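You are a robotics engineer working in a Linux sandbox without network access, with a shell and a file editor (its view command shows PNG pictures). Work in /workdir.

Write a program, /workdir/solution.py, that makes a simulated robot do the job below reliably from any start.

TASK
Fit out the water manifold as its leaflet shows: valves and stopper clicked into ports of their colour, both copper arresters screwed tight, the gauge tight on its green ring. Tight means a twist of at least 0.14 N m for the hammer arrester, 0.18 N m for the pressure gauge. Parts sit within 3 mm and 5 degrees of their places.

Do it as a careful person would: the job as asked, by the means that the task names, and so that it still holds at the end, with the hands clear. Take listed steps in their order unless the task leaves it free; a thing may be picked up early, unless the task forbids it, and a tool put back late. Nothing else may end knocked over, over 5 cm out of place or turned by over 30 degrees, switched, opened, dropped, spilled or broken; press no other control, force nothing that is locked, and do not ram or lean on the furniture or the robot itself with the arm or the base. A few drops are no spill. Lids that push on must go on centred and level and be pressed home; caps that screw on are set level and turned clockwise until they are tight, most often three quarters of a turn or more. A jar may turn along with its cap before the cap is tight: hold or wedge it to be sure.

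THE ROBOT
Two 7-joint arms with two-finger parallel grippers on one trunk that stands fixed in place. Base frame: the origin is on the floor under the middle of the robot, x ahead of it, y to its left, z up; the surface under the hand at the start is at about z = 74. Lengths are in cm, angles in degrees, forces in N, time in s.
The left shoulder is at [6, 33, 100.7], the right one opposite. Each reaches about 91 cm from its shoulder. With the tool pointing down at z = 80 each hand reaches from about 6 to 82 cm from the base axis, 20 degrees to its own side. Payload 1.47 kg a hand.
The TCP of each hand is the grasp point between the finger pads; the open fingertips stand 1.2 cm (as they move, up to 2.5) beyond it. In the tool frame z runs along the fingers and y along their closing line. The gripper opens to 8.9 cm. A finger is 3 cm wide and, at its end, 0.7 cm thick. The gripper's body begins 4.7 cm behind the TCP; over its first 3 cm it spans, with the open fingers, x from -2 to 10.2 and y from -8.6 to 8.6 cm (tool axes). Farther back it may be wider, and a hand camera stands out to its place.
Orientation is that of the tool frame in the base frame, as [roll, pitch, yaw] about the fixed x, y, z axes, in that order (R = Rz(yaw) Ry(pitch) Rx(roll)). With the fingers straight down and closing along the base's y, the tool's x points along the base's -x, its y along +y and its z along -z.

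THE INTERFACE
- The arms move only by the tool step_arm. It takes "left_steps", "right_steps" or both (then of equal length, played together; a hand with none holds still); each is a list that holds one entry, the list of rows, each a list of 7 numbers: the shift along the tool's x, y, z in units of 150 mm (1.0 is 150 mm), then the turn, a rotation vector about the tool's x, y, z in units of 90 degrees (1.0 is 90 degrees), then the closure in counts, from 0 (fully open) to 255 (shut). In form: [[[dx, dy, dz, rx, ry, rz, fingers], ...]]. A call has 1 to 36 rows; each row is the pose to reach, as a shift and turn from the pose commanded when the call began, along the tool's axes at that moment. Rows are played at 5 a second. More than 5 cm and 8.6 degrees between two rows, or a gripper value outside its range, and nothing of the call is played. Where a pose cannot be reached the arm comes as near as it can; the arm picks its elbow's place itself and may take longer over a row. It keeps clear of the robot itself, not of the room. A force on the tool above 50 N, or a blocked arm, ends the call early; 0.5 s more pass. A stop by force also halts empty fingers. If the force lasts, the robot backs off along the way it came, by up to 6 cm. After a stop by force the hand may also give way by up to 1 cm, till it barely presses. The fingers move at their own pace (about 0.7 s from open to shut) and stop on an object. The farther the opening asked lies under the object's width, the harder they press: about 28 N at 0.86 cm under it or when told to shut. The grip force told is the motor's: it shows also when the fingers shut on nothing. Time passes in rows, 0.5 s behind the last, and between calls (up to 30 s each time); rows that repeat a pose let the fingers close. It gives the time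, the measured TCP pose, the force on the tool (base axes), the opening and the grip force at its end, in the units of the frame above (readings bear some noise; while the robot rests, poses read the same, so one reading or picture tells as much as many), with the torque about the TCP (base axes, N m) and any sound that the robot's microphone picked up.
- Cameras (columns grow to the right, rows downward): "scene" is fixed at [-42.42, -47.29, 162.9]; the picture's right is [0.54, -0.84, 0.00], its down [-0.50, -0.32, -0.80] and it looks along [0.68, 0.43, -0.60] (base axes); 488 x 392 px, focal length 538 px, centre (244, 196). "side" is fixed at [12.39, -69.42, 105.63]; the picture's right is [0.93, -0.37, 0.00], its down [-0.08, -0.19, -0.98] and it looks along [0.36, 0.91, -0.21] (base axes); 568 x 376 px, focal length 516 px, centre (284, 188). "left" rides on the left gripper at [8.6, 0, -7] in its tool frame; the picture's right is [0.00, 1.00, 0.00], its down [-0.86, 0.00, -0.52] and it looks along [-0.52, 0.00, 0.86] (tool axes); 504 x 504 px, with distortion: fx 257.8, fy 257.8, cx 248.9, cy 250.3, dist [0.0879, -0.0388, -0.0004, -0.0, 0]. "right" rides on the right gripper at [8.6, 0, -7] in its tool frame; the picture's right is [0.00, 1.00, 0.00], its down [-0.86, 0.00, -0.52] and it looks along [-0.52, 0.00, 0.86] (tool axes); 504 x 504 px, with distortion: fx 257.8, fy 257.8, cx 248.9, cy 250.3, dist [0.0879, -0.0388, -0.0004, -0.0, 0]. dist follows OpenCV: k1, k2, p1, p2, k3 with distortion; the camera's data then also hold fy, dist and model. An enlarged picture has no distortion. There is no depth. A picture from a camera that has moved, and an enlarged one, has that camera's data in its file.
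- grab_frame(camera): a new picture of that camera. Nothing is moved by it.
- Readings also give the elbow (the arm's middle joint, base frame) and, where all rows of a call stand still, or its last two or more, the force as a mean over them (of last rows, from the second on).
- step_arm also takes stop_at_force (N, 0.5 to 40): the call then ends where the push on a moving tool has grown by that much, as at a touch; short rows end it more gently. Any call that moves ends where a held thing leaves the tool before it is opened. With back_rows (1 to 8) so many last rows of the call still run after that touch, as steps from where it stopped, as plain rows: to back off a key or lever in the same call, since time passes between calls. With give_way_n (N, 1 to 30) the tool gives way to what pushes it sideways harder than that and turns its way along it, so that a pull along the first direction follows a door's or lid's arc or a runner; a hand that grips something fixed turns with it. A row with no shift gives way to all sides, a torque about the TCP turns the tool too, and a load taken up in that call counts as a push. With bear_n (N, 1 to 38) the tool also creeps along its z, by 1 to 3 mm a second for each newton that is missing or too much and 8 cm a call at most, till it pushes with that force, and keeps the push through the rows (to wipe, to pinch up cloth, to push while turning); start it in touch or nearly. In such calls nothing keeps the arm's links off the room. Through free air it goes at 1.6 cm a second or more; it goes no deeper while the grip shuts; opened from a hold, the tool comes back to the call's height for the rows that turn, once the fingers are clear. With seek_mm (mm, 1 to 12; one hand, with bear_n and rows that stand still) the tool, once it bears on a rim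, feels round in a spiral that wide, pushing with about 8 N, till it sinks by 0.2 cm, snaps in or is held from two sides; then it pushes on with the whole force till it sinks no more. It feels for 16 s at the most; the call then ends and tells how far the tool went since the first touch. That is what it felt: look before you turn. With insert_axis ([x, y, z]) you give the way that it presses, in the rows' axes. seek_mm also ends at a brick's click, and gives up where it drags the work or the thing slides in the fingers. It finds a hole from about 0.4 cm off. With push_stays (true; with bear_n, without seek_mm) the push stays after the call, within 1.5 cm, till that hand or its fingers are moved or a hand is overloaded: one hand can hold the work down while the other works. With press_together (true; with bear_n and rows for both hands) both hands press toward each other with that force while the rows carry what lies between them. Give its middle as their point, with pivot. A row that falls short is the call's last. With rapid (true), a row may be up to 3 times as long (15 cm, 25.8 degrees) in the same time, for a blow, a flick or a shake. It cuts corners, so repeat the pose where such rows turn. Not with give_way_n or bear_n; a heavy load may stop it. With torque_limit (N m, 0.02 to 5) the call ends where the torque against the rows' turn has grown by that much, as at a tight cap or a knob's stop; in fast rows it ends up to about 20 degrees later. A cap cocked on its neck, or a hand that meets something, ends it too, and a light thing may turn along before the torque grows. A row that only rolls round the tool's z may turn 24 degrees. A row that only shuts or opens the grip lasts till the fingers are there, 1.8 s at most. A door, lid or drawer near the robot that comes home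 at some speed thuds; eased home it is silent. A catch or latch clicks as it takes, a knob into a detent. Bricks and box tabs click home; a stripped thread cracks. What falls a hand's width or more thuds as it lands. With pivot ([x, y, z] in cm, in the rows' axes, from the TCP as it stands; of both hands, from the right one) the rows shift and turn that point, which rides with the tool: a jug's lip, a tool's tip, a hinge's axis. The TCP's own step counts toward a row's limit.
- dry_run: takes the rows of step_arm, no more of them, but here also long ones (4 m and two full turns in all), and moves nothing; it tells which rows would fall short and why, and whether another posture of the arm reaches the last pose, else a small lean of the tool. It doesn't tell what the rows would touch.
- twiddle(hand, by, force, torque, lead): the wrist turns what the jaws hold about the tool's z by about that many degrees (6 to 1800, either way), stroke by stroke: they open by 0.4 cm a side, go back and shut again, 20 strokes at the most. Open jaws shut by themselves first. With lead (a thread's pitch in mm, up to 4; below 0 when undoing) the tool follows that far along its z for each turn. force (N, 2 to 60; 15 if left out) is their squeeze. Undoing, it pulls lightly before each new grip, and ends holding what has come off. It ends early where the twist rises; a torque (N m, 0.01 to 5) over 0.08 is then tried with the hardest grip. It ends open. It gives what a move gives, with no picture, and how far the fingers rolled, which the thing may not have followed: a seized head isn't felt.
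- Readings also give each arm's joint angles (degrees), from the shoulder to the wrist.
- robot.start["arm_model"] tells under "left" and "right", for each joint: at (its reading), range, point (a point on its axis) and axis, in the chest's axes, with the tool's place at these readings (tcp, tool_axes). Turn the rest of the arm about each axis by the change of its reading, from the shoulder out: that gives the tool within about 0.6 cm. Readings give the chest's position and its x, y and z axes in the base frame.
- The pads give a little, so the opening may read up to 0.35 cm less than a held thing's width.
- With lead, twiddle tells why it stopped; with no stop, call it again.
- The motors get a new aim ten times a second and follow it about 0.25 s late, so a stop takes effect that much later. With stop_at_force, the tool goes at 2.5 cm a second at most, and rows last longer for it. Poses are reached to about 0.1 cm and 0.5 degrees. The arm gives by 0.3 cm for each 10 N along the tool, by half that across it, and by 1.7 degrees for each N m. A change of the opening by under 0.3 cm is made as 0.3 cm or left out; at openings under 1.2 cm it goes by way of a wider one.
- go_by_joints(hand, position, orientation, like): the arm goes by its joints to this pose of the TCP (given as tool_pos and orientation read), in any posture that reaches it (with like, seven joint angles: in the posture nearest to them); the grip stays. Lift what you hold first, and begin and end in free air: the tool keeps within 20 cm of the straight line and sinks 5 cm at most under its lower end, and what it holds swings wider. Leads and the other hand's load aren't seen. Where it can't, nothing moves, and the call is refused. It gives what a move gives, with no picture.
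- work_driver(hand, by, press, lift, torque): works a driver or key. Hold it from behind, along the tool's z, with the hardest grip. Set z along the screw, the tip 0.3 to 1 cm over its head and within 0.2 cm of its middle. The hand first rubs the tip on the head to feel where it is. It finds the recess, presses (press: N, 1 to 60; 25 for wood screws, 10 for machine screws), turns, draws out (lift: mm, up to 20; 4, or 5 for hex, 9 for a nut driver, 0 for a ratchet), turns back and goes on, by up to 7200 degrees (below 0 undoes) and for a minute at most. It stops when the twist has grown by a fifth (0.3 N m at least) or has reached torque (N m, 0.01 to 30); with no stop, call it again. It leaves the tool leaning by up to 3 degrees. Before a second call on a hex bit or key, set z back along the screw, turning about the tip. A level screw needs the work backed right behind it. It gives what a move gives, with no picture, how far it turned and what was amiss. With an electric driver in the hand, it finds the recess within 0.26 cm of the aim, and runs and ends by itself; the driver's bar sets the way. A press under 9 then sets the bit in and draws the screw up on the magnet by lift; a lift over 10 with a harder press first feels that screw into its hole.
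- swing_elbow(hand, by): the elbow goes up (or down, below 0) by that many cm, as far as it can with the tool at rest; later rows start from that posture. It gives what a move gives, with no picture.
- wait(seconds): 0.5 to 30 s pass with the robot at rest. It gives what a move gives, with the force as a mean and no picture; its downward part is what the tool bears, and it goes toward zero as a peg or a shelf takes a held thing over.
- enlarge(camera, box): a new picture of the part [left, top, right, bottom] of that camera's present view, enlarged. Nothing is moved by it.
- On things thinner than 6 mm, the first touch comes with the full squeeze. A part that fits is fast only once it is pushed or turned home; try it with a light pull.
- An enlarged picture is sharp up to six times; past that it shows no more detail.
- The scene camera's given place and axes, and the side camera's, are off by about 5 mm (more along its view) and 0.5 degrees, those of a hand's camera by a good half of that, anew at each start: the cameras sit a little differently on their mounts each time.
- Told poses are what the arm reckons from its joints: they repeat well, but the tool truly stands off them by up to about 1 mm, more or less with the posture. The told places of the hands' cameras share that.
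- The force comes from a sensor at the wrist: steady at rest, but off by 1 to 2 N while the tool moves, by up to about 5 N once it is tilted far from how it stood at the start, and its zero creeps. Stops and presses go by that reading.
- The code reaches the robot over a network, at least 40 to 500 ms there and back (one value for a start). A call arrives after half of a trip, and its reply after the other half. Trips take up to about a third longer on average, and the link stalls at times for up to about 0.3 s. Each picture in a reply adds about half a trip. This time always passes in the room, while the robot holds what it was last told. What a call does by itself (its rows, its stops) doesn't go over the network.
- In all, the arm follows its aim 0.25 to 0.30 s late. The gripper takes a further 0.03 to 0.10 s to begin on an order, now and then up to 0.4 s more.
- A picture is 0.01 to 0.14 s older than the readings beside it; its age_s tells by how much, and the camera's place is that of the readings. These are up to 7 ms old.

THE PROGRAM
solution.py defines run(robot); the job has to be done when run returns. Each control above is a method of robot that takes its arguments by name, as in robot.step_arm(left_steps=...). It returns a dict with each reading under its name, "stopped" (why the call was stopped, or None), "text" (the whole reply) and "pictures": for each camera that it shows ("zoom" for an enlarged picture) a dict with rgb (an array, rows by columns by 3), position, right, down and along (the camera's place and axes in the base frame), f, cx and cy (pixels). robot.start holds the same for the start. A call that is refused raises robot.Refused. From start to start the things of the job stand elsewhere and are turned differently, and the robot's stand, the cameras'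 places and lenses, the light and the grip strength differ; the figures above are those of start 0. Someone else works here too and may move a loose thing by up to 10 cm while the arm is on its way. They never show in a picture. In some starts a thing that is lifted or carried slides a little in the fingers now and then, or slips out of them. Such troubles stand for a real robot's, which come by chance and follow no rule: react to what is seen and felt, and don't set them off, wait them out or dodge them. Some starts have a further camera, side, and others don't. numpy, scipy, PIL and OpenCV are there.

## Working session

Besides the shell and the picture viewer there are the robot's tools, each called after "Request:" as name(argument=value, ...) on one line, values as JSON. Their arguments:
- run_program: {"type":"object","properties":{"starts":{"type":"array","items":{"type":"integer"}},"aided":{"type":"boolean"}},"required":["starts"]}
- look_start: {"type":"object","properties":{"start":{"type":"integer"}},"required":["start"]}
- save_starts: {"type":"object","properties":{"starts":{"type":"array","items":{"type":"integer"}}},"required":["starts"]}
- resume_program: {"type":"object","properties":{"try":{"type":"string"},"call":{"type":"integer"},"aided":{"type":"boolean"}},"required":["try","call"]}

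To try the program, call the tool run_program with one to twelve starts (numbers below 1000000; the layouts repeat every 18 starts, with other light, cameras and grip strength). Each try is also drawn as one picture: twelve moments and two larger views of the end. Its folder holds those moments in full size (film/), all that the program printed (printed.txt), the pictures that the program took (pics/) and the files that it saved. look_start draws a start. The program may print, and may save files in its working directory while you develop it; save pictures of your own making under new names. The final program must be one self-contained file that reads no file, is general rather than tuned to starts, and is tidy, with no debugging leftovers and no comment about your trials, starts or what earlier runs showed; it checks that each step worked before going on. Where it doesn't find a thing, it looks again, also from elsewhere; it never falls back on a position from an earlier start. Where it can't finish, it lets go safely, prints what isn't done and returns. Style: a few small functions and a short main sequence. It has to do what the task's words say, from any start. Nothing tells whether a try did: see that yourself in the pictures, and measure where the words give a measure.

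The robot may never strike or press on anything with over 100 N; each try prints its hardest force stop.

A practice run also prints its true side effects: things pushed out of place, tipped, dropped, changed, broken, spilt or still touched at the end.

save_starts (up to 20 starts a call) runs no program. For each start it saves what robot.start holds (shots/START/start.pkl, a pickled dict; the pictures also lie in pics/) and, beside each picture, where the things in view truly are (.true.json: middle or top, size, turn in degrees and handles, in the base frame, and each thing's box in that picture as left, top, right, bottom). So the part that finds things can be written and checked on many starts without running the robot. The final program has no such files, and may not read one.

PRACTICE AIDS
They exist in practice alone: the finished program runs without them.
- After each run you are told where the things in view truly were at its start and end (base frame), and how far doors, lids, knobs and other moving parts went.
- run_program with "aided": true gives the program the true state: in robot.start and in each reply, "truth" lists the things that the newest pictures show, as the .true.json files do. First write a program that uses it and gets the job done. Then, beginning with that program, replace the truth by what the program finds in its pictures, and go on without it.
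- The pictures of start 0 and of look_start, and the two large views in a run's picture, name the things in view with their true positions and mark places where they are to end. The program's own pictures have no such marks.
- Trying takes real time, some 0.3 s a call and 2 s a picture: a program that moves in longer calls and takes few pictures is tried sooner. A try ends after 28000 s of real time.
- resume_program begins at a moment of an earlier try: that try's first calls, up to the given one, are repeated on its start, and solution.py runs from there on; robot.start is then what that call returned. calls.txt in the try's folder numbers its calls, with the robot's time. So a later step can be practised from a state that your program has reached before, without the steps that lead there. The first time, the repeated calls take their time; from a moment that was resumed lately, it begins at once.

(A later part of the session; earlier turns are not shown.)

```bash
cd /workdir && cat src/a_model.py src/b_arm.py
```

```text
"""Fits out the water manifold in the order of its leaflet.

Lengths are in cm and angles in degrees. Places on the bench are given in the manifold's own frame: its
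origin lies under the middle of the plate, x runs from the cold bar to the hot one, and z is up.
"""
from collections import Counter, namedtuple
from contextlib import suppress
from dataclasses import dataclass
from itertools import product

import cv2
import numpy as np
from scipy.optimize import least_squares
from scipy.spatial.transform import Rotation


class Trouble(Exception):
    """A step did not work as planned."""


class Defeat(Exception):
    """The job can't be finished."""


# ---------------------------------------------------------------- geometry

UP = np.array([0.0, 0.0, 1.0])


def unit(v):
    return v / np.linalg.norm(v, axis=-1, keepdims=True)


def level(yaw):
    """The level direction at this bearing."""
    yaw = np.radians(yaw)
    return np.stack([np.cos(yaw), np.sin(yaw), 0 * yaw], -1)


def bearing(v):
    return np.degrees(np.arctan2(v[..., 1], v[..., 0]))


def turned(yaw):
    return Rotation.from_euler("z", yaw, degrees=True).as_matrix()


def hand_axes(yaw, tilt):
    """Tool axes with x toward yaw, the jaws level, and the camera's side lifted by tilt."""
    yaw, tilt = np.broadcast_arrays(yaw, np.radians(tilt))
    out, cos, sin = level(yaw), np.cos(tilt)[..., None], np.sin(tilt)[..., None]
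    x, z = out * cos + UP * sin, out * sin - UP * cos
    return np.stack([x, np.cross(z, x), z], -1)


def placed(points, place, axes):
    """The points as each of these poses carries them."""
    return points @ np.swapaxes(axes, -1, -2) + place[..., None, :]


def grid(*ranges):
    return np.stack(np.meshgrid(*ranges, indexing="ij"), -1).reshape(-1, len(ranges)).astype(float)


def box_points(x, y, z, step):
    """Points on the faces of a box with these spans."""
    points = grid(*(np.linspace(a, b, int(np.ceil((b - a) / step)) + 1) for a, b in (x, y, z)))
    return points[((points == points.min(0)) | (points == points.max(0))).any(1)]


def circle(radius, height, count):
    """Points round the z axis, and the way that the circle runs at each."""
    yaw = (np.arange(count) + 0.5) * 360 / count
    return radius * level(yaw) + height * UP, level(yaw + 90)


# ---------------------------------------------------------------- the hand

OPEN, FINGERTIP, PAD_HALF, LIMB_RADIUS = 8.88, 2.45, 1.55, 7.0
GIVE = 0.014  # cm for each N of side force
FINGER = np.vstack([box_points((-PAD_HALF, PAD_HALF), (0, 0.7), (-1.6, FINGERTIP), 0.7),
                    box_points((-0.8, 0.8), (1.35, 1.35), (-1.6, 1.35), 0.8)])
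KNUCKLE = np.array([[x, y, z] for x in (-1.8, 0, 1.8) for y, z in ((1.6, -2.3), (3.3, -4), (4.9, -5))])
PALM_AND_CAMERA = np.vstack([box_points((-2.4, 2.4), (-5.2, 5.2), (-4.7, -4.7), 2),
                             box_points((-3.8, 3.8), (-5.2, 5.2), (-15, -8.5), 3.5),
                             box_points((-5.5, -5.5), (-3, 3), (-12, -8.4), 2),
                             box_points((8, 10.8), (-1.3, 1.3), (-9.8, -6.5), 1.7),
                             box_points((5, 7), (-1.3, 1.3), (-11, -11), 2)])


def retraction(opening):
    """How far the fingertips draw back as the jaws open."""
    return np.interp(opening, [4, 5, 7, 8.9], [0, 0.12, 0.5, 1.2])


def hand_points(opening):
    """Points on the fingers, and on the rest of the hand, in the tool frame."""
    shift, mirror = [0, opening / 2, -retraction(opening)], [1, -1, 1]
    finger, knuckle = FINGER + shift, np.minimum(KNUCKLE + shift, 8.6)
    return np.vstack([finger, finger * mirror]), np.vstack([knuckle, knuckle * mirror, PALM_AND_CAMERA])


# ---------------------------------------------------------------- the parts

@dataclass(eq=False)
class Kind:
    """A sort of part, as a stack of cylinders (radius, top, tint) from its tip up. The last one is its head."""
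    name: str
    stack: list
    hold: float  # how far from its tip it is gripped
    entry: float  # how far its tip goes from the first touch to its seat
    twist: float = 0.0  # N m, at which it counts as tight
    bore: float = 0.0
    lean: float = 90.0  # the tilt at which it lies when it has tipped onto its stem
    outlines: tuple = None

    def __post_init__(self):
        self.radius, self.length, self.tint = self.stack[-1]
        lows = [0] + [top for _, top, _ in self.stack]
        self.cylinders = [(radius, low, top, tint) for low, (radius, top, tint) in zip(lows, self.stack)]
        self.middle = (lows[-2] + self.length) / 2


def stem(tint):
    return [(0.7, 0.62, tint), (0.73, 0.82, None), (0.7, 1.58, tint)]


RED, BLUE = (Kind(f"{tint} valve", stem("brass") + [(1.12, 2.15, "brass"), (0.55, 2.88, "brass"), (1.4, 4.67, tint)],
                  hold=3.85, entry=1.6, lean=78) for tint in ("red", "blue"))
STOPPER = Kind("stopper", stem("pale") + [(1.22, 3.4, "pale")], hold=2.9, entry=1.6)
RING = Kind("ring", [(1.33, 0.8, "green")], hold=0.4, entry=1.55, bore=0.64)
ARRESTER = Kind("arrester", [(1.28, 1.75, "brass"), (1.24, 7.8, "copper")], hold=5.3, entry=1.55, twist=0.14)
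GAUGE = Kind("gauge", [(1.25, 1.25, "brass"), (0.6, 2.35, "brass"), (2.17, 4.4, "pale")],
             hold=3.4, entry=0.75, twist=0.18)

HINT, SURE = 0.48, 0.58


@dataclass(eq=False)
class Part:
    """A part somewhere: the middle of its head, its axis from tip to head, and how well pictures bear it out."""
    kind: Kind
    head: np.ndarray
    axis: np.ndarray
    score: float = 1.0

    def at(self, height):
        """The point of its axis that far from the tip."""
        return self.head + np.multiply.outer(np.subtract(height, self.kind.middle), self.axis)

    def moved(self, place, axes):
        return Part(self.kind, place + axes @ self.head, axes @ self.axis)

    def pinched(self, place, axes):
        """The part in the frame of a tool at that pose, as the jaws centre it."""
        head, axis, flat = (self.head - place) @ axes, self.axis @ axes, [1, 0, 1]
        return Part(self.kind, head * flat, unit(axis * flat)) if abs(axis[1]) < 0.5 else Part(self.kind, head, axis)

    def hull(self):
        """Points round its ends and its middle."""
        corners = grid((-1, 1), (-1, 1), (-1, 1)) * self.kind.radius
        around = corners - np.outer(corners @ self.axis, self.axis)
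        return np.vstack([point + around for point in self.at(np.linspace(0, self.kind.length, 3))])

    def crowds(self, other):
        """Whether the other part's head would be partly inside this part."""
        offset = other.head - self.at(0)
        height, radial = offset @ self.axis, np.linalg.norm(np.cross(offset, self.axis))
        distance = min(max(radial - radius, low - height, height - top) for radius, low, top, _ in self.kind.cylinders)
        return distance < 0.65 * min(other.kind.radius, other.kind.length - other.kind.middle)

    def solids(self):
        upright, lying = abs(self.axis[2]), np.hypot(*self.axis[:2])
        for radius, low, top, _ in self.kind.cylinders:
            half = (top - low) / 2
            yield Solid(self.at(low + half) + (half * upright + radius * lying) * UP, bearing(self.axis),
                        (half * lying, radius * (1 - upright)), radius * upright, self)


# ---------------------------------------------------------------- the bench

Solid = namedtuple("Solid", "top yaw half rounding owner", defaults=[None])
BENCH_Z = 74.0
FRONT_X, WALL_Y = -28.0, 39.7
LEAFLET_X, LEAFLET_LEAN, LEAFLET_TOP = 9.5, 0.7, 26.5
PLATE_HALF, PLATE_TOP, BLOCK_HALF, BLOCK_TOP = (8.4, 17.8), 0.8, (5.0, 11.2), 2.1
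COLD, HOT, PORT_YS = -3.4, 3.4, (-2.25, 2.95, 8.15, 13.35)
PORT_RADIUS, BORE_RADIUS, PORT_TOP = 1.36, 0.72, 5.6
PORTS = grid((COLD, HOT), PORT_YS, [4.0])
STUDS = np.array([[COLD, -13.35, 4.6], [HOT, -8.05, 4.6], [COLD, -8.05, 4.6]])
PIPES = {"blue": grid([-7.3], PORT_YS, [2.4]), "red": grid([7.3], np.delete(PORT_YS, 1), [2.4])}
BOXES = ([((0, 0, PLATE_TOP), PLATE_HALF, 0), ((COLD, -0.05, 4), (1.6, 15.55), 0), ((HOT, 2.6, 4), (1.6, 12.9), 0)]
         + [((x, 16.5, 3.5), (1.15, 1), 0) for x in (COLD, HOT)])
FIXTURES = (BOXES + [(screw, (0, 0), 0.5) for screw in grid((-7.3, 7.3), (-16.7, 16.7), [1.15])]
            + [((0.92 * x, y, 3.15), (1.75, 0.75), 0) for pipes in PIPES.values() for x, y, _ in pipes]
            + [((x, y, PORT_TOP), (0, 0), 1.4) for x, y, _ in PORTS]
            + [((x, y, z + up), (0, 0), radius) for x, y, z in STUDS for up, radius in ((0, 1.35), (1.55, 0.55))])
LEAFLET = ([(RED, port) for port in PORTS[[7, 6, 4]]] + [(STOPPER, PORTS[5])] + [(BLUE, port) for port in PORTS[3::-1]]
           + [(RING, STUDS[0]), (ARRESTER, STUDS[1]), (ARRESTER, STUDS[2]), (GAUGE, STUDS[0] + RING.length * UP)])


class Bench:
    """The manifold's frame, the parts, and all else that the arms must keep clear of."""

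    def __init__(self):
        self.origin, self.yaw, self.block, self.columns = None, 0.0, [], []
        self.loose, self.fitted, self.failures = [], [], []

    def place(self, local):
        return self.origin + local @ turned(self.yaw).T

    def local(self, points):
        return (points - self.origin) @ turned(self.yaw)

    def on_plate(self, points):
        return (np.abs(self.local(points)[..., :2]) < PLATE_HALF).all(-1)

    def has_room_for(self, head):
        """Whether a part's head can be there, neither inside the manifold nor in the wall."""
        place = self.local(head)
        inside = [place[2] < top[2] and (np.abs(place - top)[:2] < np.add(half, 0.4)).all() for top, half, _ in BOXES]
        return not any(inside) and place[1] < WALL_Y - 1

    def parts(self):
        """The parts whose places are certain."""
        return [part for part in self.loose if part.score > SURE] + self.fitted

    def missing(self):
        """The kinds of which not all parts are accounted for."""
        return Counter(kind for kind, _ in LEAFLET) - Counter(part.kind for part in self.parts())

    def solids(self):
        tops = self.place(np.array([top for top, _, _ in FIXTURES]))
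        fixtures = [Solid(top, self.yaw, half, rounding) for top, (_, half, rounding) in zip(tops, FIXTURES)]
        return fixtures + self.block + self.columns + [solid for part in self.parts() for solid in part.solids()]

    def room_gap(self, points, steep=1):
        """Each point's distance from the bench top, the wall, and the leaflet, which stands behind all parts."""
        x, y, z = np.moveaxis(self.local(points), -1, 0)
        foot = max([LEAFLET_X] + [self.local(part.head)[0] + 1 for part in self.parts()])
        leaflet = np.maximum((foot + LEAFLET_LEAN * z - x) / np.hypot(1, LEAFLET_LEAN), z - LEAFLET_TOP)
        return np.minimum(np.minimum(steep * z, WALL_Y - y), leaflet)

    def gap(self, points, skip=None, steep=1, cap=2.0):
        """The least distance of each set of points from anything, up to cap. All things reach down to the bench.

        Heights count steep times, and the part skip is left out."""
        flat = points.reshape(-1, 3)
        gaps = np.minimum(self.room_gap(flat, steep), cap)
        x, y, z = columns = np.ascontiguousarray(flat.T, np.float32)
        low, high = columns.min(1), columns.max(1)
        for top, yaw, half, rounding, owner in self.solids():
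            reach = np.hypot(*half) + rounding + cap
            if (top > low - reach).all() and (top < high + reach)[:2].all() and not (skip and owner is skip):
                near = np.flatnonzero((z < top[2] + cap) & (np.abs(x - top[0]) < reach) & (np.abs(y - top[1]) < reach))
                offset = (flat[near] - top) @ turned(yaw)
                outside = np.abs(offset[:, :2]) - half
                beside = np.hypot(*np.maximum(outside, 0).T) + np.minimum(outside.max(1), 0) - rounding
                gaps[near] = np.minimum(gaps[near], np.maximum(beside, steep * offset[:, 2]))
        return gaps.reshape(points.shape[:-1]).min(-1)

    def hand_gap(self, place, axes, opening, skip=None):
        """The room round the hand at each pose; its body is given more than its fingers."""
        fingers, body = (placed(points, place, axes) for points in hand_points(opening))
        return np.minimum(self.gap(fingers, skip, steep=3, cap=0.8), self.gap(body, skip, cap=1.2) - 0.4)


# ---------------------------------------------------------------- the arms

class Chain:
    """The kinematics of one arm, for many postures (degrees) at once."""

    def __init__(self, start, side):
        model, chest = start["arm_model"][side], np.array(start["chest axes"]).T
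        self.rest, self.limits = np.array(model["at"]), np.array(model["range"], float).T + [[5], [-5]]
        self.limits[0, 1], self.limits[:, 3] = -55, (25, 169)  # beyond these the robot takes postures of its own
        self.points = model["point"] @ chest.T + start["chest position"]
        self.axes = unit(model["axis"] @ chest.T)
        self.tcp = chest @ model["tcp"] + start["chest position"]
        self.tool = chest @ np.transpose(model["tool_axes"])
        self.shoulder = self.points[0]
        self.column = self.shoulder - np.outer([0, 8, 16], UP)

    def forward(self, q):
        """The tool's place and axes, and each joint's place and axis."""
        turn, shift, points, axes = np.tile(np.eye(3), (len(q), 1, 1)), 0, [], []
        for point, axis, angle in zip(self.points, self.axes, np.radians(q - self.rest).T):
            points.append(turn @ point + shift)
            axes.append(turn @ axis)
            turn = turn @ Rotation.from_rotvec(np.outer(angle, axis)).as_matrix()
            shift = points[-1] - turn @ point
        return turn @ self.tcp + shift, turn @ self.tool, np.stack(points, 1), np.stack(axes, 1)

    def inverse(self, place, axes, seed, rounds=14):
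        """Postures near the seeds, with their third joint kept, and whether they reach."""
        q, free = np.array(seed, float), [0, 1, 3, 4, 5, 6]
        for _ in range(rounds):
            tcp, tool, points, spins = self.forward(q)
            error = np.hstack([(place - tcp) / 30, np.cross(tool, axes, axis=1).sum(2) / 2])
            jacobian = np.concatenate([np.cross(spins, tcp[:, None] - points) / 30, spins], 2)[:, free]
            normal = jacobian @ jacobian.transpose(0, 2, 1) + 1e-3 * np.eye(6)
            step = np.degrees(np.linalg.solve(normal, jacobian @ error[..., None])[..., 0])
            q[:, free] += step / np.maximum(1, np.abs(step).max(1, keepdims=True) / 35)
            q[:, 6] = (q[:, 6] + 180) % 360 - 180
        inside = ((q > self.limits[0]) & (q < self.limits[1])).all(1)
        return q, inside & (np.abs(error).max(1) < 0.003) & ((tool * axes).sum((1, 2)) > 2.9)

    def seeds(self, place, axes, swivel, bend):
        """Rough elbow-up postures for these poses."""
        wrist = place - 25 * axes[..., 2] - self.shoulder
        q = np.tile([0, 10, swivel, 100, 0, bend, 0.0], (len(place), 1))
        q[:, 0] = bearing(wrist) * self.axes[0, 2] - swivel
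        tool = self.forward(q)[1]
        roll = bearing(np.einsum("nij,ni->nj", tool, axes[..., 0]))
        q[:, 6] = roll * np.sign(self.axes[6] @ self.tool[:, 2])
        return q

    def limb(self, q):
        """Middles of balls that cover the arm from the elbow on. The last one is the TCP."""
        tcp, tool, points, axes = self.forward(q)
        elbow, wrist = points[:, 3], points[:, 4]
        bend = wrist + axes[:, 4] * ((elbow - wrist) * axes[:, 4]).sum(1, keepdims=True)
        balls = [points[:, 2], (wrist + 3 * bend) / 4, points[:, 6], points[:, 6] - 10 * tool[..., 2]]
        for side in (-4, 4):
            balls += [point + side * axes[:, 5] for point in (wrist, (2 * wrist + bend) / 3)]
            balls.append(elbow + side * axes[:, 3] / 2)
        return np.stack(balls + [tcp], 1)


class Arm:
    """One arm with its hand and camera."""

    def __init__(self, robot, side, bench):
        self.robot, self.side, self.bench = robot, side, bench
        self.chain = Chain(robot.start, side)
        self.note(robot.start)
        self.other, self.held, self.opening, self.home = None, None, OPEN, self.q
        self.dead_ends = []  # postures to which, or down from which, there was no way
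        self.lens = robot.start["pictures"][side]
        self.eye = (self.lens["position"] - self.place) @ self.axes
        self.eye_axes = self.axes.T @ np.column_stack([self.lens[k] for k in ("right", "down", "along")])
        self.eye_error, self.bench_colour = np.zeros(6), None

    def note(self, reply, aim=None):
        """Takes the readings, and keeps the commanded pose that later rows start from."""
        read = lambda name: np.array(reply[f"{self.side}_{name}"], float)
        self.place, self.q, self.width = read("tool_pos"), read("joint angles"), read("width")
        self.axes = Rotation.from_euler("xyz", read("orientation"), degrees=True).as_matrix()
        self.force, self.torque = read("force"), read("ft_torque")
        self.stopped, self.heard = reply["stopped"], str(reply.get("heard") or "")
        self.aim = (self.place, self.axes) if aim is None or self.stopped else aim

    def move(self, place=None, axes=None, opening=None, pace=2.5, turn=8.0, rest=0, **options):
        """A straight move. Returns whether it ran to its end."""
        from_place, from_axes = self.aim
        place, axes = from_place if place is None else place, from_axes if axes is None else axes
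        self.opening = self.opening if opening is None else opening
        shift = (place - from_place) @ from_axes
        spin = Rotation.from_matrix(from_axes.T @ axes).as_rotvec(degrees=True)
        count = int(np.clip(np.ceil(max(np.linalg.norm(shift) / pace, np.linalg.norm(spin) / turn)), 1, 30))
        closure = int(round(255 * (1 - self.opening / OPEN)))
        rows = [[*(shift * k / 15).tolist(), *(spin * k / 90).tolist(), closure]
                for k in np.minimum(np.arange(1, count + rest + 1) / count, 1)]
        reply = self.robot.step_arm(**{f"{self.side}_steps": [rows]}, **options)
        self.note(reply, None if "bear_n" in options else (place, axes))
        return not self.stopped

    def limb_room(self, q, beside):
        """How far the arm keeps from the room, from both columns, and from the other arm in the posture beside."""
        limb, columns = self.chain.limb(q), np.vstack([self.chain.column, self.other.chain.column])
        apart = lambda balls, others: np.linalg.norm(balls[:, :, None] - others, axis=-1).min((1, 2))
        return np.min([self.bench.room_gap(limb[:, :-1]).min(1) - LIMB_RADIUS, apart(limb[:, :-1], columns) - 13,
                       apart(limb, self.other.chain.limb(beside[None])) - 16], 0)

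    def room(self, q, opening=None):
        """How far the hand and its load keep from everything, up to 4; none where the arm is too near something."""
        place, axes = self.chain.forward(q)[:2]
        fingers, body = hand_points(opening or self.width)
        hand = placed(np.vstack([fingers[::4], body] + ([self.held.hull()] if self.held else [])), place, axes)
        limb = self.limb_room(np.vstack([self.q, q]), self.other.q)
        return np.where(limb[1:] > min(limb[0], 0) - 0.3, self.bench.gap(hand, cap=4), -np.inf)

    def postures(self, place, axes, lift=0.0):
        """For each pose, the best posture at lift above it, and its cost: infinite where none will do."""
        best, cost = np.zeros((len(place), 7)), np.full(len(place), np.inf)
        for swivel, bend in ((0, 50), (35, 50), (-35, 50), (0, -45)) if len(place) else ():
            low, reached = self.chain.inverse(place, axes, self.chain.seeds(place, axes, swivel, bend))
            high, lifted = self.chain.inverse(place + lift * UP, axes, low, 6)
            room = np.minimum(*(self.limb_room(q, self.other.home) for q in (low, high)))
            worst = np.maximum(np.abs(low), np.abs(high))
            strain = abs(swivel) + 10 * np.maximum(3 - room, 0) + np.maximum(worst[:, 4] - 70, 0)
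            strain += 2 * np.maximum(worst[:, 6] - 150, 0) + 2 * np.maximum(np.abs(low[:, 3] - 105) - 55, 0)
            for dead_end in self.dead_ends:
                lifted &= np.abs(high - dead_end).max(1) > 35
            better = reached & lifted & (np.abs(high - low).max(1) < 50) & (room > 0) & (strain < cost)
            best[better], cost[better] = high[better], strain[better]
        return best, cost

    def detour(self, starts, ends, margin):
        """The tool's way between postures; infinite where it sags or has less room than margin asks for."""
        starts, ends = np.broadcast_arrays(starts, ends)
        path = np.linspace(starts, ends, 17, axis=1)
        tcp = self.chain.forward(path.reshape(-1, 7))[0].reshape(len(path), -1, 3)
        stray = np.linalg.norm(tcp - np.linspace(tcp[:, 0], tcp[:, -1], 17, axis=1), axis=2).max(1)
        good = (stray < 14) & (tcp[:, :, 2].min(1) > tcp[:, [0, -1], 2].min(1) - 3.5)
        if good.any():
            good[good] = (self.room(path[good].reshape(-1, 7)).reshape(-1, 17) > margin(tcp[good])).all(1)
        length = np.linalg.norm(np.diff(tcp, axis=1), axis=2).sum(1) + np.abs(ends - starts).max(1) / 10
        return np.where(good, length, np.inf)

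    def route(self, goal):
        """Postures that lead to the goal, with more room to spare the farther they are from both ends."""
        ends = np.array([self.q, goal])
        places, room = self.chain.forward(ends)[0], np.minimum(self.room(ends) - 0.3, 2)

        def margin(tcp):
            return np.minimum((room + 0.15 * np.linalg.norm(tcp[..., None, :] - places, axis=-1)).min(-1), 3.5)

        if np.isfinite(self.detour(ends[:1], ends[1:], margin)[0]):
            return [goal]
        noise = np.random.default_rng(len(self.dead_ends)).normal(size=(80, 7)) * [0.7, 1, 0.5, 1, 1, 1, 1]
        for stops, spread in product((1, 2), (8, 16, 32)):
            vias = [np.clip(q + spread * noise, *self.chain.limits) for q in np.linspace(*ends, stops + 2)[1:-1]]
            length = sum(self.detour(a, b, margin) for a, b in zip([ends[:1], *vias], [*vias, ends[1:]]))
            if np.isfinite(length.min()):
                return [via[length.argmin()] for via in vias] + [goal]
        self.dead_ends.append(goal)
        raise Trouble("no clear way for the arm")

    def go(self, q, halvings=3):
        """One leg by the joints. Where the robot refuses it, it is gone in halves."""
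        place, axes = (v[0] for v in self.chain.forward(q[None])[:2])
        angles = Rotation.from_matrix(axes).as_euler("xyz", degrees=True)
        try:
            reply = self.robot.go_by_joints(hand=self.side, position=place.tolist(), orientation=angles.tolist(),
                                            like=q.tolist())
            self.note(reply, (place, axes))
        except self.robot.Refused:
            if halvings:
                self.go((self.q + q) / 2, halvings - 1)
                self.go(q, halvings - 1)
            else:
                self.move(place, axes, stop_at_force=15)
        self.check_hold()
        if self.stopped:
            raise Trouble(self.stopped)

    def travel(self, goal, alone=True):
        """Goes to a posture by a clear way; alone sends the other arm home first."""
        if alone:
            self.other.park()
        for q in self.route(goal) if np.abs(goal - self.q).max() > 5 else ():
            self.go(q)

    def check_hold(self):
        if self.held and self.width < 0.4:
            name, self.held = self.held.kind.name, None
            raise Trouble(f"the {name} slipped out of the fingers")

    def choose_home(self):
        """Picks a posture folded up in front of the shoulder."""
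        ahead, yaw = grid((20, 24, 28), (0, 30, -30)).T
        place = self.chain.shoulder * [1, 1, 0] + ahead[:, None] * level(0) + (BENCH_Z + 44) * UP
        q, cost = self.postures(place, hand_axes(yaw, 0))
        if np.isfinite(cost.min()):
            self.home = q[np.argmin(cost + ahead + np.abs(yaw))]

    def parked(self):
        return np.linalg.norm(self.chain.forward(self.home[None])[0] - self.place) < 2

    def park(self):
        if not self.parked():
            self.travel(self.home, alone=False)

    def lower(self, place, axes=None, force=6):
        """Goes straight there, by feel. Returns how far above it the hand stays."""
        above = self.q
        if self.move(place, axes, pace=1, stop_at_force=force) and self.place[2] > place[2] + 0.5:
            self.dead_ends.append(above)
        self.check_hold()
        return self.place[2] - place[2]

    def bear(self, force):
        """Pushes down harder and harder, up to that force or a click, easing the side forces that jam a part."""
        zero, spot = self.force, self.place
        for _ in range(30):
            self.move(self.aim[0] + (GIVE * (self.force - zero) + 0.5 * (spot - self.place)) * [1, 1, 0] - 0.15 * UP)
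            if self.force[2] - zero[2] > force or "snap" in self.heard:
                break

    def tighten(self, twist, slack):
        """Turns clockwise degree by degree, up to this twist over slack. Returns the most that it held at rest."""
        most = 0
        for _ in range(14):
            self.move(axes=turned(-1) @ self.aim[1])
            most = max(most, self.torque[2] - slack)
            if most > twist:
                break
        return most

    def comes_free(self):
        """Lifts the hand a little, by feel. Returns whether nothing held it back."""
        return self.move(self.aim[0] + 2 * UP, stop_at_force=12)

    def rise(self, by):
        self.move(self.aim[0] + by * UP)
        self.check_hold()

    def picture(self, target, radius):
        """An enlarged picture round the target from where the hand is."""
        local = ((target - self.place) @ self.axes - self.eye) @ self.eye_axes
        centre = self.lens["f"] * local[:2] / local[2] + [self.lens["cx"], self.lens["cy"]]
        size = np.array(self.lens["rgb"].shape[1::-1])
        half = int(np.clip(self.lens["f"] * radius / local[2], 42, size.min() / 2))
        centre = np.clip(centre.astype(int), half, size - half)
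        box = [*(centre - half).tolist(), *(centre + half).tolist()]
        picture = self.robot.enlarge(camera=self.side, box=box)["pictures"]["zoom"]
        return View(picture, self.bench_colour, self.eye_error)

    def viewpoints(self, target, distance, slants, row):
        """Postures that show the target about this row of the picture, their costs, lines of sight and yaws."""
        around, slant, yaw, tilt = grid(range(0, 360, 30), slants, range(0, 360, 30), range(-45, 61, 15)).T
        sight, axes = hand_axes(around, slant)[..., 2], hand_axes(yaw, tilt)
        local = np.einsum("ni,nij->nj", sight, axes) @ self.eye_axes
        framed = (np.abs(local[:, :2] - [0, row] * local[:, 2:]) < [0.4, 0.16] * local[:, 2:]).all(1)
        sight, axes, slant, yaw = sight[framed], axes[framed], slant[framed], yaw[framed]
        q, cost = self.postures(target - distance * sight - axes @ self.eye, axes)
        return q, np.where(self.room(q, OPEN) < 3.9, np.inf, cost + 3 * slant), sight, yaw

    def view_from(self, q, cost, target, radius):
        """A picture from the best of these postures, and which one that was."""
        best = np.argmin(cost + np.abs(q - self.q).max(1))
        if not np.isfinite(cost[best]):
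            raise Trouble("no place to look from")
        self.travel(q[best], alone=False)
        if self.opening != OPEN:
            self.move(opening=OPEN)
        return self.picture(target, radius), best

    def look(self, target, radius, count=2, turning=0.0):
        """Pictures of the target from different sides; turning asks for different turns of the hand too."""
        self.other.park()
        q, cost, sight, yaw = self.viewpoints(target, max(2.3 * radius, 24), (18, 30), -0.35)
        views = []
        for _ in range(count):
            view, best = self.view_from(q, cost, target, radius)
            views.append(view)
            parallax = np.degrees(np.linalg.norm(sight - sight[best], axis=1))
            cost += 12 * np.maximum(33 - parallax, 0) + turning * np.maximum(level(yaw) @ level(yaw[best]), 0)
        return views

    def look_across(self, target, radius):
        """A picture of what the other hand holds: past its fingers, and across its own camera's line of sight."""
        holder = self.other
        q, cost, sight, _ = self.viewpoints(target, 38, (30, 45, 60, 75), 0.1)
        sight, points = sight @ holder.axes, (holder.held.hull() + holder.held.head) / 2
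        sideways = sight[:, 1:2]
        to_finger = (holder.width / 2 + 0.4 + points[:, 1] * np.sign(sideways)) / np.maximum(np.abs(sideways), 0.01)
        x, _, z = np.moveaxis(points - to_finger[..., None] * sight[:, None], -1, 0)
        shown = ((np.abs(x) > PAD_HALF + 0.4) | (z > FINGERTIP + 0.4)).mean(1) * (sight[:, 2] < 0.5)
        parallax = np.linalg.norm(np.cross(sight, unit(holder.held.head - holder.eye)), axis=1)
        return self.view_from(q, cost / 3 + 800 * (1 - (0.2 + 0.8 * shown) * parallax), target, radius)[0]
```

```bash
cd /workdir && cat src/c_see.py src/d_parts.py
```

```text
# ---------------------------------------------------------------- pictures

TINTS = {"red": (0.97, 0.06), "blue": (-0.45, 0.67), "green": (-0.68, -0.31), "brass": (0.15, -0.75),
         "copper": (0.38, -0.32), "wood": (0.09, -0.15), "pale": (-0.04, 0.075)}


def blur(image, sigma):
    return cv2.GaussianBlur(image, (0, 0), sigma)


def chroma(rgb):
    """Red and blue against green, as logarithms: these hardly change with shade."""
    log = np.log(blur(rgb.astype(np.float32), 1.2) + 4)
    return log[..., ::2] - log[..., 1:2]


def balanced(rgb, bench_colour):
    """Each pixel's colour and lightness against those of the bench nearby, and whether it is bright enough to tell."""
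    colour, bright = chroma(rgb) - np.float32(bench_colour), np.clip(rgb.max(2) / np.float32(20) - 1, 0, 1)
    light = np.log(blur(rgb.mean(2, np.float32), 1.2) + 4)
    looks = np.dstack([colour, light - float(np.percentile(light, 90))])
    benchlike = (bright * np.exp(-(colour ** 2).sum(2) / 0.01))[..., None]
    wide = lambda image: cv2.resize(blur(image[::8, ::8], 10), rgb.shape[1::-1]).reshape(image.shape)
    looks -= wide(looks * benchlike) / (wide(benchlike) + 0.08)
    return looks[..., :2], looks[..., 2], bright


def stands_out(image):
    """How far each pixel lies over the median of those round it."""
    small = np.clip(128.5 + 20 * image[::8, ::8], 0, 255).astype(np.uint8)
    return image - (cv2.resize(cv2.medianBlur(small, 31), image.shape[::-1]) - np.float32(128)) / 20


def tint_map(tint, colour, light, bright):
    """How much each pixel shows this tint. Pale is what stands out as cooler than the bench and no darker."""
    a, b = TINTS[tint]
    size = float(np.hypot(a, b))
    along, across = np.moveaxis(colour @ np.float32([[a, -b], [b, a]]) / size ** 2, 2, 0)
    if tint == "pale":
        tests = [3 * along - 0.9, 5 - along, 1.3 + 5 * light, 3 * stands_out(along + 2 * light) - 0.5]
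    else:
        tests = [4 * along - 1.3, 6 - 2 * along]
    off_hue = across / (0.35 * np.maximum(along, 0.1) + 0.03 / size)
    return bright * np.clip(tests, 0, 1).prod(0) * np.exp(-off_hue ** 2)


def edge_map(rgb):
    """Thin edges, each with its normal as a vector of twice the angle."""
    log = blur(np.log(rgb.astype(np.float32) + 25), 1.4)
    across, down = (cv2.Sobel(log, cv2.CV_32F, *order) * 1000 for order in ((1, 0), (0, 1)))
    noise = max(np.median(np.hypot(across, down).max(2)), 22)
    thin = cv2.Canny(across.astype(np.int16), down.astype(np.int16), 2 * noise, 3.2 * noise, L2gradient=True) > 0
    normal = np.dstack([(across ** 2 - down ** 2).sum(2), 2 * (across * down).sum(2)])
    return thin[..., None] * normal / (np.linalg.norm(normal, axis=2, keepdims=True) + 1e-6)


class View:
    """A picture, its camera, and the tints and edges that it shows."""

    def __init__(self, picture, bench_colour=None, error=np.zeros(6)):
        self.rgb, self.f, self.centre = picture["rgb"], picture["f"], np.array([picture["cx"], picture["cy"]])
        self.told = np.array(picture["position"]), np.column_stack([picture[k] for k in ("right", "down", "along")])
        self.correct(error)
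        if bench_colour is None:
            bench_colour = np.median(chroma(self.rgb)[self.rgb.max(2) >= np.median(self.rgb.max(2))], axis=0)
        self.colours, self.edges, self.blurred = balanced(self.rgb, bench_colour), edge_map(self.rgb), {}

    def correct(self, error):
        """Shifts and turns the camera from its told place by the error of its mount."""
        place, axes = self.told
        self.eye, self.axes = place + axes @ error[:3], axes @ Rotation.from_rotvec(error[3:], degrees=True).as_matrix()

    def pixels(self, points):
        local = (points - self.eye) @ self.axes
        return self.f * local[..., :2] / np.maximum(local[..., 2:], 0.1) + self.centre - 0.5

    def sigma(self, size, point):
        """About how many pixels this size takes at that point."""
        return 1.2 * 2 ** max(round(np.log2(size * self.f / np.linalg.norm(point - self.eye) / 1.2)), 0)

    def read(self, name, sigma, pixels, outside=0.0):
        """A tint, or the edges, blurred by sigma, at these pixels."""
        if (name, sigma) not in self.blurred:
            image = self.edges * np.float32(2.5 * sigma) if name == "edges" else tint_map(name, *self.colours)
            self.blurred[name, sigma] = blur(image, sigma)
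        where = pixels.reshape(-1, pixels.shape[-2], 2).astype(np.float32)
        values = cv2.remap(self.blurred[name, sigma], where, None, cv2.INTER_LINEAR, borderValue=[outside] * 2)
        return values.reshape(pixels.shape[:-1] + values.shape[2:])

    def edge_match(self, pixels, runs, sigma):
        """How well edges at these pixels go along these runs, from -1 to 1."""
        x, y = np.moveaxis(runs, -1, 0)
        normal = self.read("edges", sigma, pixels)
        return np.clip((normal[..., 0] * (y * y - x * x) - normal[..., 1] * 2 * x * y) / (x * x + y * y + 1e-9), -1, 1)


def climb(score, poses, shift, swing, slacks, count=48):
    """Improves each pose (a place and a direction) by a shrinking random search."""
    rng, spread = np.random.default_rng(0), np.diag([shift] * 3 + [swing] * 3) ** 2 * np.ones((len(poses), 1, 1))
    for slack in slacks:
        scale = np.linalg.cholesky(spread + 1e-7 * np.eye(6)).transpose(0, 2, 1)
        tries = poses[:, None] + rng.normal(size=(len(poses), count, 6)) @ scale
        tries[..., 3:] = unit(tries[..., 3:])
        order = np.argsort(-score(tries.reshape(-1, 6), slack).reshape(-1, count))
        steps = np.take_along_axis(tries - poses[:, None], order[:, :count // 6, None], 1)
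        poses, spread = poses + steps.mean(1), 0.6 * spread + 0.4 * steps.transpose(0, 2, 1) @ steps / (count // 6)
    return np.hstack([poses[:, :3], unit(poses[:, 3:])])


# ---------------------------------------------------------------- finding the manifold and the block

def find_pattern(views, pattern, floor):
    """Where on the bench a pattern of tinted spots shows best: its place, its bearing and its score."""
    plane = grid(np.arange(5, 100, 0.5), np.arange(-60, 65, 0.5), [floor]).reshape(190, 250, 3)
    seen = {}
    for tint, spots in pattern.items():
        raised = plane + spots[0, 2] * UP
        reads = [view.read(tint, view.sigma(0.4, plane[90, 140]), view.pixels(raised)) for view in views]
        seen[tint] = np.sqrt(np.sort(reads, 0)[-2:].mean(0))
    best = (None, 0, 0)
    for yaw in range(-180, 180, 2):
        score = np.mean([np.roll(seen[tint], np.round(-2 * spot[:2]).astype(int), (0, 1))
                         for tint, spots in pattern.items() for spot in spots @ turned(yaw).T], 0)
        if score.max() > best[2]:
            best = plane.reshape(-1, 3)[score.argmax()], yaw, score.max()
    return best


def find_manifold(views, bench):
    """Sets the bench's frame roughly from the pipes and studs. Returns whether they were seen."""
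    origin, yaw, score = find_pattern(views, {**PIPES, "brass": STUDS + 0.3 * UP}, BENCH_Z)
    if score > 0.6:
        bench.origin, bench.yaw = origin, yaw
    return score > 0.6


def find_block(views, bench):
    """Finds the wooden block by its colour, and then exactly by the edges of its top."""
    (x, y), along = BLOCK_HALF, np.linspace(-0.95, 0.95, 24)
    spots = grid((0.7 - x, x - 0.7), np.linspace(0.7 - y, y - 0.7, 5), [BLOCK_TOP])
    place, yaw, score = find_pattern(views, {"wood": spots}, bench.origin[2])
    points = np.vstack([grid((-x, x), y * along, [0]), grid(x * along[::2], (-y, y), [0])])
    runs = np.repeat([[0, 0.01, 0], [0.01, 0, 0]], [48, 24], 0)

    def outline(poses, slack):
        total = -50 * (poses[:, 2] - bench.origin[2] - BLOCK_TOP) ** 2 - poses[:, 5] ** 2
        axes = turned(bearing(poses[:, 3:]))
        for view in sorted(views, key=lambda view: np.linalg.norm(view.eye - place))[:8]:
            pixels = view.pixels(placed(points, poses[:, :3], axes))
            ahead = view.pixels(placed(points + runs, poses[:, :3], axes))
            total = total + view.edge_match(pixels, ahead - pixels, view.sigma(slack, place)).mean(1)
        return total

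    if score > 0.6:
        rough = np.r_[place + BLOCK_TOP * UP, level(yaw)]
        pose = climb(outline, rough[None], 0.3, 0.03, np.geomspace(0.3, 0.05, 16))[0]
        bench.block = [Solid(pose[:3], bearing(pose[3:]), BLOCK_HALF, 0)]


def sight_port(view, top, window):
    """The pixel at which the top of the port near there shows, and how clear it is."""
    points, runs = (np.vstack(v) for v in zip(circle(PORT_RADIUS, 0, 40), circle(BORE_RADIUS, 0, 24)))
    pixels = view.pixels(top + points)
    shifts = grid(*[np.linspace(-1, 1, 21) * window * view.f / np.linalg.norm(top - view.eye)] * 2)
    score = view.edge_match(pixels + shifts[:, None], view.pixels(top + points + 0.01 * runs) - pixels, 1.2).mean(1)
    return view.pixels(top) + shifts[score.argmax()], score.max()


def calibrate(views, bench):
    """Fits the manifold's frame, and the mounting error of each arm's camera, to the ports in that arm's views."""
    def apply(x):
        bench.origin[:2], bench.yaw = x[:2], x[2]
        for arm, error in zip(views, x[3:].reshape(-1, 6)):
            arm.eye_error = error
            for view in views[arm]:
                view.correct(error)
        return bench.place(PORTS * [1, 1, 0] + PORT_TOP * UP)

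    def misses(x):
        tops = apply(x)
        offsets = [(view.pixels(tops[k]) - pixel) * 30 / view.f for view, k, pixel in sightings]
        return np.concatenate(offsets + [0.05 * x[3:]])

    x = np.r_[bench.origin[:2], bench.yaw, np.zeros(6 * len(views))]
    for window in (1.0, 0.5, 0.2):
        found = [(view, k, *sight_port(view, top, window))
                 for k, top in enumerate(apply(x)) for group in views.values() for view in group]
        sightings = [(view, k, pixel) for view, k, pixel, score in found if score > 0.3]
        x = least_squares(misses, x, loss="cauchy", f_scale=window / 4).x
    if (np.abs(misses(x)[:2 * len(sightings)]).reshape(-1, 2).max(1) < 0.15).sum() < len(found) / 2:
        raise Trouble("the manifold's ports were not seen clearly")


def bench_colour(views, bench):
    """The colour of the bare bench round the manifold as these views show it."""
    spots = bench.place(np.vstack([grid((-10.5, 10.5), range(-20, 21, 4), [0]), grid(range(-8, 9, 4), (-20, 20), [0])]))
    samples = []
    for view in views:
        pixels = view.pixels(spots)
        columns, rows = pixels[((pixels > 0) & (pixels < view.rgb.shape[1::-1])).all(1)].astype(int).T
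        samples.append(chroma(view.rgb)[rows, columns])
    return np.median(np.vstack(samples), 0)


# ---------------------------------------------------------------- finding the parts

def in_sight(kind, points, toward):
    """Which of these points of a part no other bit of it hides from that direction."""
    probes = points[:, None] + np.arange(0.12, 8, 0.1)[:, None] * toward
    radial, height = np.hypot(probes[..., 0], probes[..., 1]), probes[..., 2]
    hidden = [(radial < radius - 0.04) & (radial > kind.bore + 0.04 * np.sign(kind.bore) - 1e-9)
              & (height > low + 0.01) & (height < top - 0.01) for radius, low, top, _ in kind.cylinders]
    return ~np.any(hidden, (0, 2))


def outlines(kind):
    """Points on a part's edges and faces, with their weights for each angle of view, in steps of 5 from +z."""
    edges, faces = [], []
    for radius, low, top, tint in kind.cylinders:
        heights = np.linspace(low, top, 2 * int(np.ceil((top - low) / 0.4)) + 1)[1::2]
        edges += [(grid([0], (-radius, radius), heights), np.tile(UP, (2 * len(heights), 1)))]
        for end, out in ((low, -UP), (top, UP)):
            if radius >= max([r for r, a, b, _ in kind.cylinders if end in (a, b)]):
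                edges += [circle(r, end, int(12 * r)) for r in (radius, kind.bore) if r]
                faces += [(circle((max(kind.bore, 0.5 * radius) + radius) / 2, end, 6)[0], np.tile(out, (6, 1)), tint)]
        faces += [(rim, unit(rim * [1, 1, 0]), tint) for rim in (circle(radius, h, 6)[0] for h in heights[::2])]
    points, runs = (np.vstack(v) for v in zip(*edges))
    spots, normals = (np.vstack([face[k] for face in faces if face[2]]) for k in (0, 1))
    tints = np.concatenate([[tint] * len(spot) for spot, _, tint in faces if tint])
    towards = hand_axes(0, np.arange(180, -1, -5))[..., 2]
    edge_weights = np.array([in_sight(kind, points, t) * np.linalg.norm(np.cross(runs, t), axis=1) for t in towards])
    face_weights = np.array([in_sight(kind, spots, t) * np.maximum(normals @ t, 0) for t in towards])
    shares = lambda weights: weights / weights.sum(1, keepdims=True)
    return points - kind.middle * UP, runs, shares(edge_weights), spots - kind.middle * UP, tints, shares(face_weights)


def match(kind, heads, axes, views, slack):
    """How well a part of this kind at each of these poses explains the views, give or take slack."""
    kind.outlines = kind.outlines or outlines(kind)
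    points, runs, edge_weights, spots, tints, face_weights = kind.outlines
    total = 0
    for view in views:
        sigma = view.sigma(slack, heads[0])
        toward = unit(view.eye - heads)
        side = unit(np.cross(axes, toward) + 1e-9)
        frame = np.stack([np.cross(side, axes), side, axes], -1)
        angle = np.round(np.degrees(np.arccos(np.clip((axes * toward).sum(1), -1, 1))) / 5).astype(int)
        pixels = view.pixels(placed(points, heads, frame))
        along = view.pixels(placed(points + 0.01 * runs, heads, frame)) - pixels
        edge = (view.edge_match(pixels, along, sigma) * edge_weights[angle]).sum(1)
        pixels, weights = view.pixels(placed(spots, heads, frame)), face_weights[angle]
        colour = sum((view.read(t, sigma, pixels[:, tints == t]) * weights[:, tints == t]).sum(1) for t in set(tints))
        total = total + np.sqrt(np.maximum(edge + 0.1, 0) / 1.1 * colour)
    return total / len(views)


def underside(kind, heads, axes, up=UP):
    """The height of the part's lowest point, along that direction."""
    rise = axes @ up
    lean = np.sqrt(np.maximum(1 - rise ** 2, 0))
    rims = [(end - kind.middle) * rise - radius * lean for radius, *ends, _ in kind.cylinders for end in ends]
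    return heads @ up + np.min(rims, 0)


def best_fit(kind, poses, views, penalty):
    """The best matching part near any of these poses."""
    score = lambda p, slack: match(kind, p[:, :3], p[:, 3:], views, slack) - penalty(p[:, :3], p[:, 3:])
    poses = climb(score, poses, 0.3, 0.2, np.geomspace(0.2, 0.07, 8))
    poses = climb(score, poses[np.argsort(-score(poses, 0.07))[:2]], 0.12, 0.08, np.geomspace(0.08, 0.04, 12))
    scores = score(poses, 0.06)
    head, axis = poses[scores.argmax()].reshape(2, 3)
    return Part(kind, head, -axis if kind is RING and axis[2] < 0 else axis, scores.max())


def guesses(kind, views, spot, floor):
    """For each way that a part can stand or lie, the best of many poses with its head near the spot."""
    rng, poses = np.random.default_rng(0), []
    for tilt, count in ((0, 60), (50, 200), (78, 300), (90, 300), (120, 150), (180, 60)):
        axes = -hand_axes(rng.uniform(0, 360, count), tilt)[..., 2]
        slide = rng.normal(size=(count, 1)) * (kind.length - kind.middle) / 3
        heads = spot + rng.normal(size=(count, 3)) * [0.25, 0.25, 0.5] + axes * slide
        heads[:, 2] += np.maximum(floor - underside(kind, heads, axes), 0)
        scores = match(kind, heads, axes, views, 0.25)
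        poses += [np.r_[heads[scores.argmax()], axes[scores.argmax()]]] * int(scores.max() > 0.4)
    return np.array(poses)


def blobs(kind, view, sigma, points):
    """How much the view shows a spot of the part's tints, above all its head's, at these points."""
    pixels = view.pixels(points)
    spot = lambda tint: np.maximum(view.read(tint, sigma, pixels) - 0.7 * view.read(tint, 4 * sigma, pixels), 0)
    tip = kind.stack[0][2]
    return spot(kind.tint) + 0.4 * spot(tip) * (tip != kind.tint)


def search(kind, views, bench, centre, radius, thorough):
    """The loose parts of this kind that the views show round the centre."""
    floor, span = bench.origin[2], np.arange(-radius, radius, 0.4)
    heights = np.arange(min(kind.radius, kind.length - kind.middle), 7, 0.4)
    cells = (grid(span, span, heights) + [*centre[:2], floor]).reshape(len(span) ** 2, -1, 3)
    sigma = views[0].sigma(0.45 * kind.radius, centre)
    tinted = np.mean([np.sqrt(blobs(kind, view, sigma, cells)) for view in views], 0) ** 2 - 0.005 * heights
    cells, tinted = cells[np.arange(len(cells)), tinted.argmax(1)], tinted.max(1)
    x, y, _ = bench.local(cells).T
    tinted[(x < FRONT_X - 1) | (y > WALL_Y) | (x > LEAFLET_X + 12)] = 0
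    clear = lambda place, reach: tinted * (np.linalg.norm((cells - place)[:, :2], axis=1) > reach)
    for part in bench.fitted:
        tinted = clear(part.head, 1.5)

    def unsupported(heads, axes):
        over = underside(kind, heads, axes) - floor
        over -= np.clip(over, 0, PLATE_TOP) * bench.on_plate(heads)
        tilt = np.degrees(np.arccos(np.clip(axes[:, 2:], -1, 1)))
        askew = np.minimum(np.abs(tilt - [0, kind.lean, 90, 180]).min(1), 10)
        afloat = np.clip(over, 0, 2 if kind.tint == "pale" and not thorough else 0.5)
        return 0.3 * np.maximum(-over, 0) + 0.12 * afloat + 0.003 * askew

    known = [part for part in bench.loose if part.kind is kind and np.hypot(*(part.head - centre)[:2]) < radius]
    parts = [best_fit(kind, np.r_[part.head, part.axis][None], views, unsupported) for part in known]
    for _ in range(30 if thorough else 16):
        if tinted.max() < 0.25:
            break
        spot = cells[tinted.argmax()]
        poses, tinted = guesses(kind, views, spot, floor), clear(spot, 1.5 * kind.radius)
        part = best_fit(kind, poses, views, unsupported) if len(poses) else None
        if part and part.score > HINT:
            parts.append(part)
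            for point in part.at(np.arange(0, kind.length, 0.5)):
                tinted = clear(point, kind.radius)
    return [part for part in parts if part.score > HINT and bench.has_room_for(part.head)]


def take_stock(views, bench, centre, radius, thorough=False):
    """Renews the list of loose parts from views that show the bench to this radius round the centre."""
    wanted = Counter(kind for kind, _ in LEAFLET) - Counter(part.kind for part in bench.fitted)
    seen = [part for kind in wanted for part in search(kind, views, bench, centre, radius, thorough)]
    for view in views:
        view.blurred.clear()
    known = [part for part in bench.loose if np.hypot(*(part.head - centre)[:2]) > radius - 3.5]
    bench.loose = []
    for part in sorted(seen + known, key=lambda part: -part.score - 0.2 * (part.kind is GAUGE) - 0.08 * (part in seen)):
        if not any(part.crowds(other) or other.crowds(part) for other in bench.loose + bench.fitted):
            bench.loose.append(part)


def sight_again(arm, part):
    """Whether one more picture shows the part where it is thought to be."""
    def strayed(heads, axes):
        change = np.hstack([heads - part.head, 2 * (axes - part.axis)])
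        return 0.6 * np.maximum(np.linalg.norm(change, axis=1) - 0.3, 0)

    view = arm.picture(part.at(part.kind.length / 2), 5.5)
    return best_fit(part.kind, np.r_[part.head, part.axis][None], [view], strayed).score > HINT


def sight_held(arm):
    """Measures how the part sits between the fingers, with the cameras of both hands."""
    held, jaws = arm.held.moved(arm.place, arm.axes), arm.axes[:, 1]
    swings = Rotation.from_rotvec(np.outer([0, 0, 0, 0, 0, 15, -15, 35, -35, 60, -60], jaws), degrees=True)
    shifts = np.zeros((len(swings), 3))
    shifts[1:5] = np.array([[0.6, 0, 0], [-0.6, 0, 0], [0, 0, 0.6], [0, 0, -0.6]]) @ arm.axes.T

    def strayed(heads, axes):
        shift, swing = heads - held.head, axes - held.axis
        sideways = np.abs(shift @ jaws) + 2 * np.abs(swing @ jaws)
        return 0.15 * sideways + 0.03 * np.linalg.norm(shift, axis=1) + 0.1 * np.linalg.norm(swing, axis=1)

    frame = held.at(held.kind.length / 2), 2.5 + held.kind.length / 2
    views = [arm.other.look_across(*frame), arm.picture(*frame)]
    seen = best_fit(held.kind, np.hstack([held.head + shifts, swings.apply(held.axis)]), views, strayed)
    if seen.score > max(match(held.kind, held.head[None], held.axis[None], views, 0.1)[0] + 0.09, 0.35):
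        arm.held = seen.pinched(arm.place, arm.axes)
```

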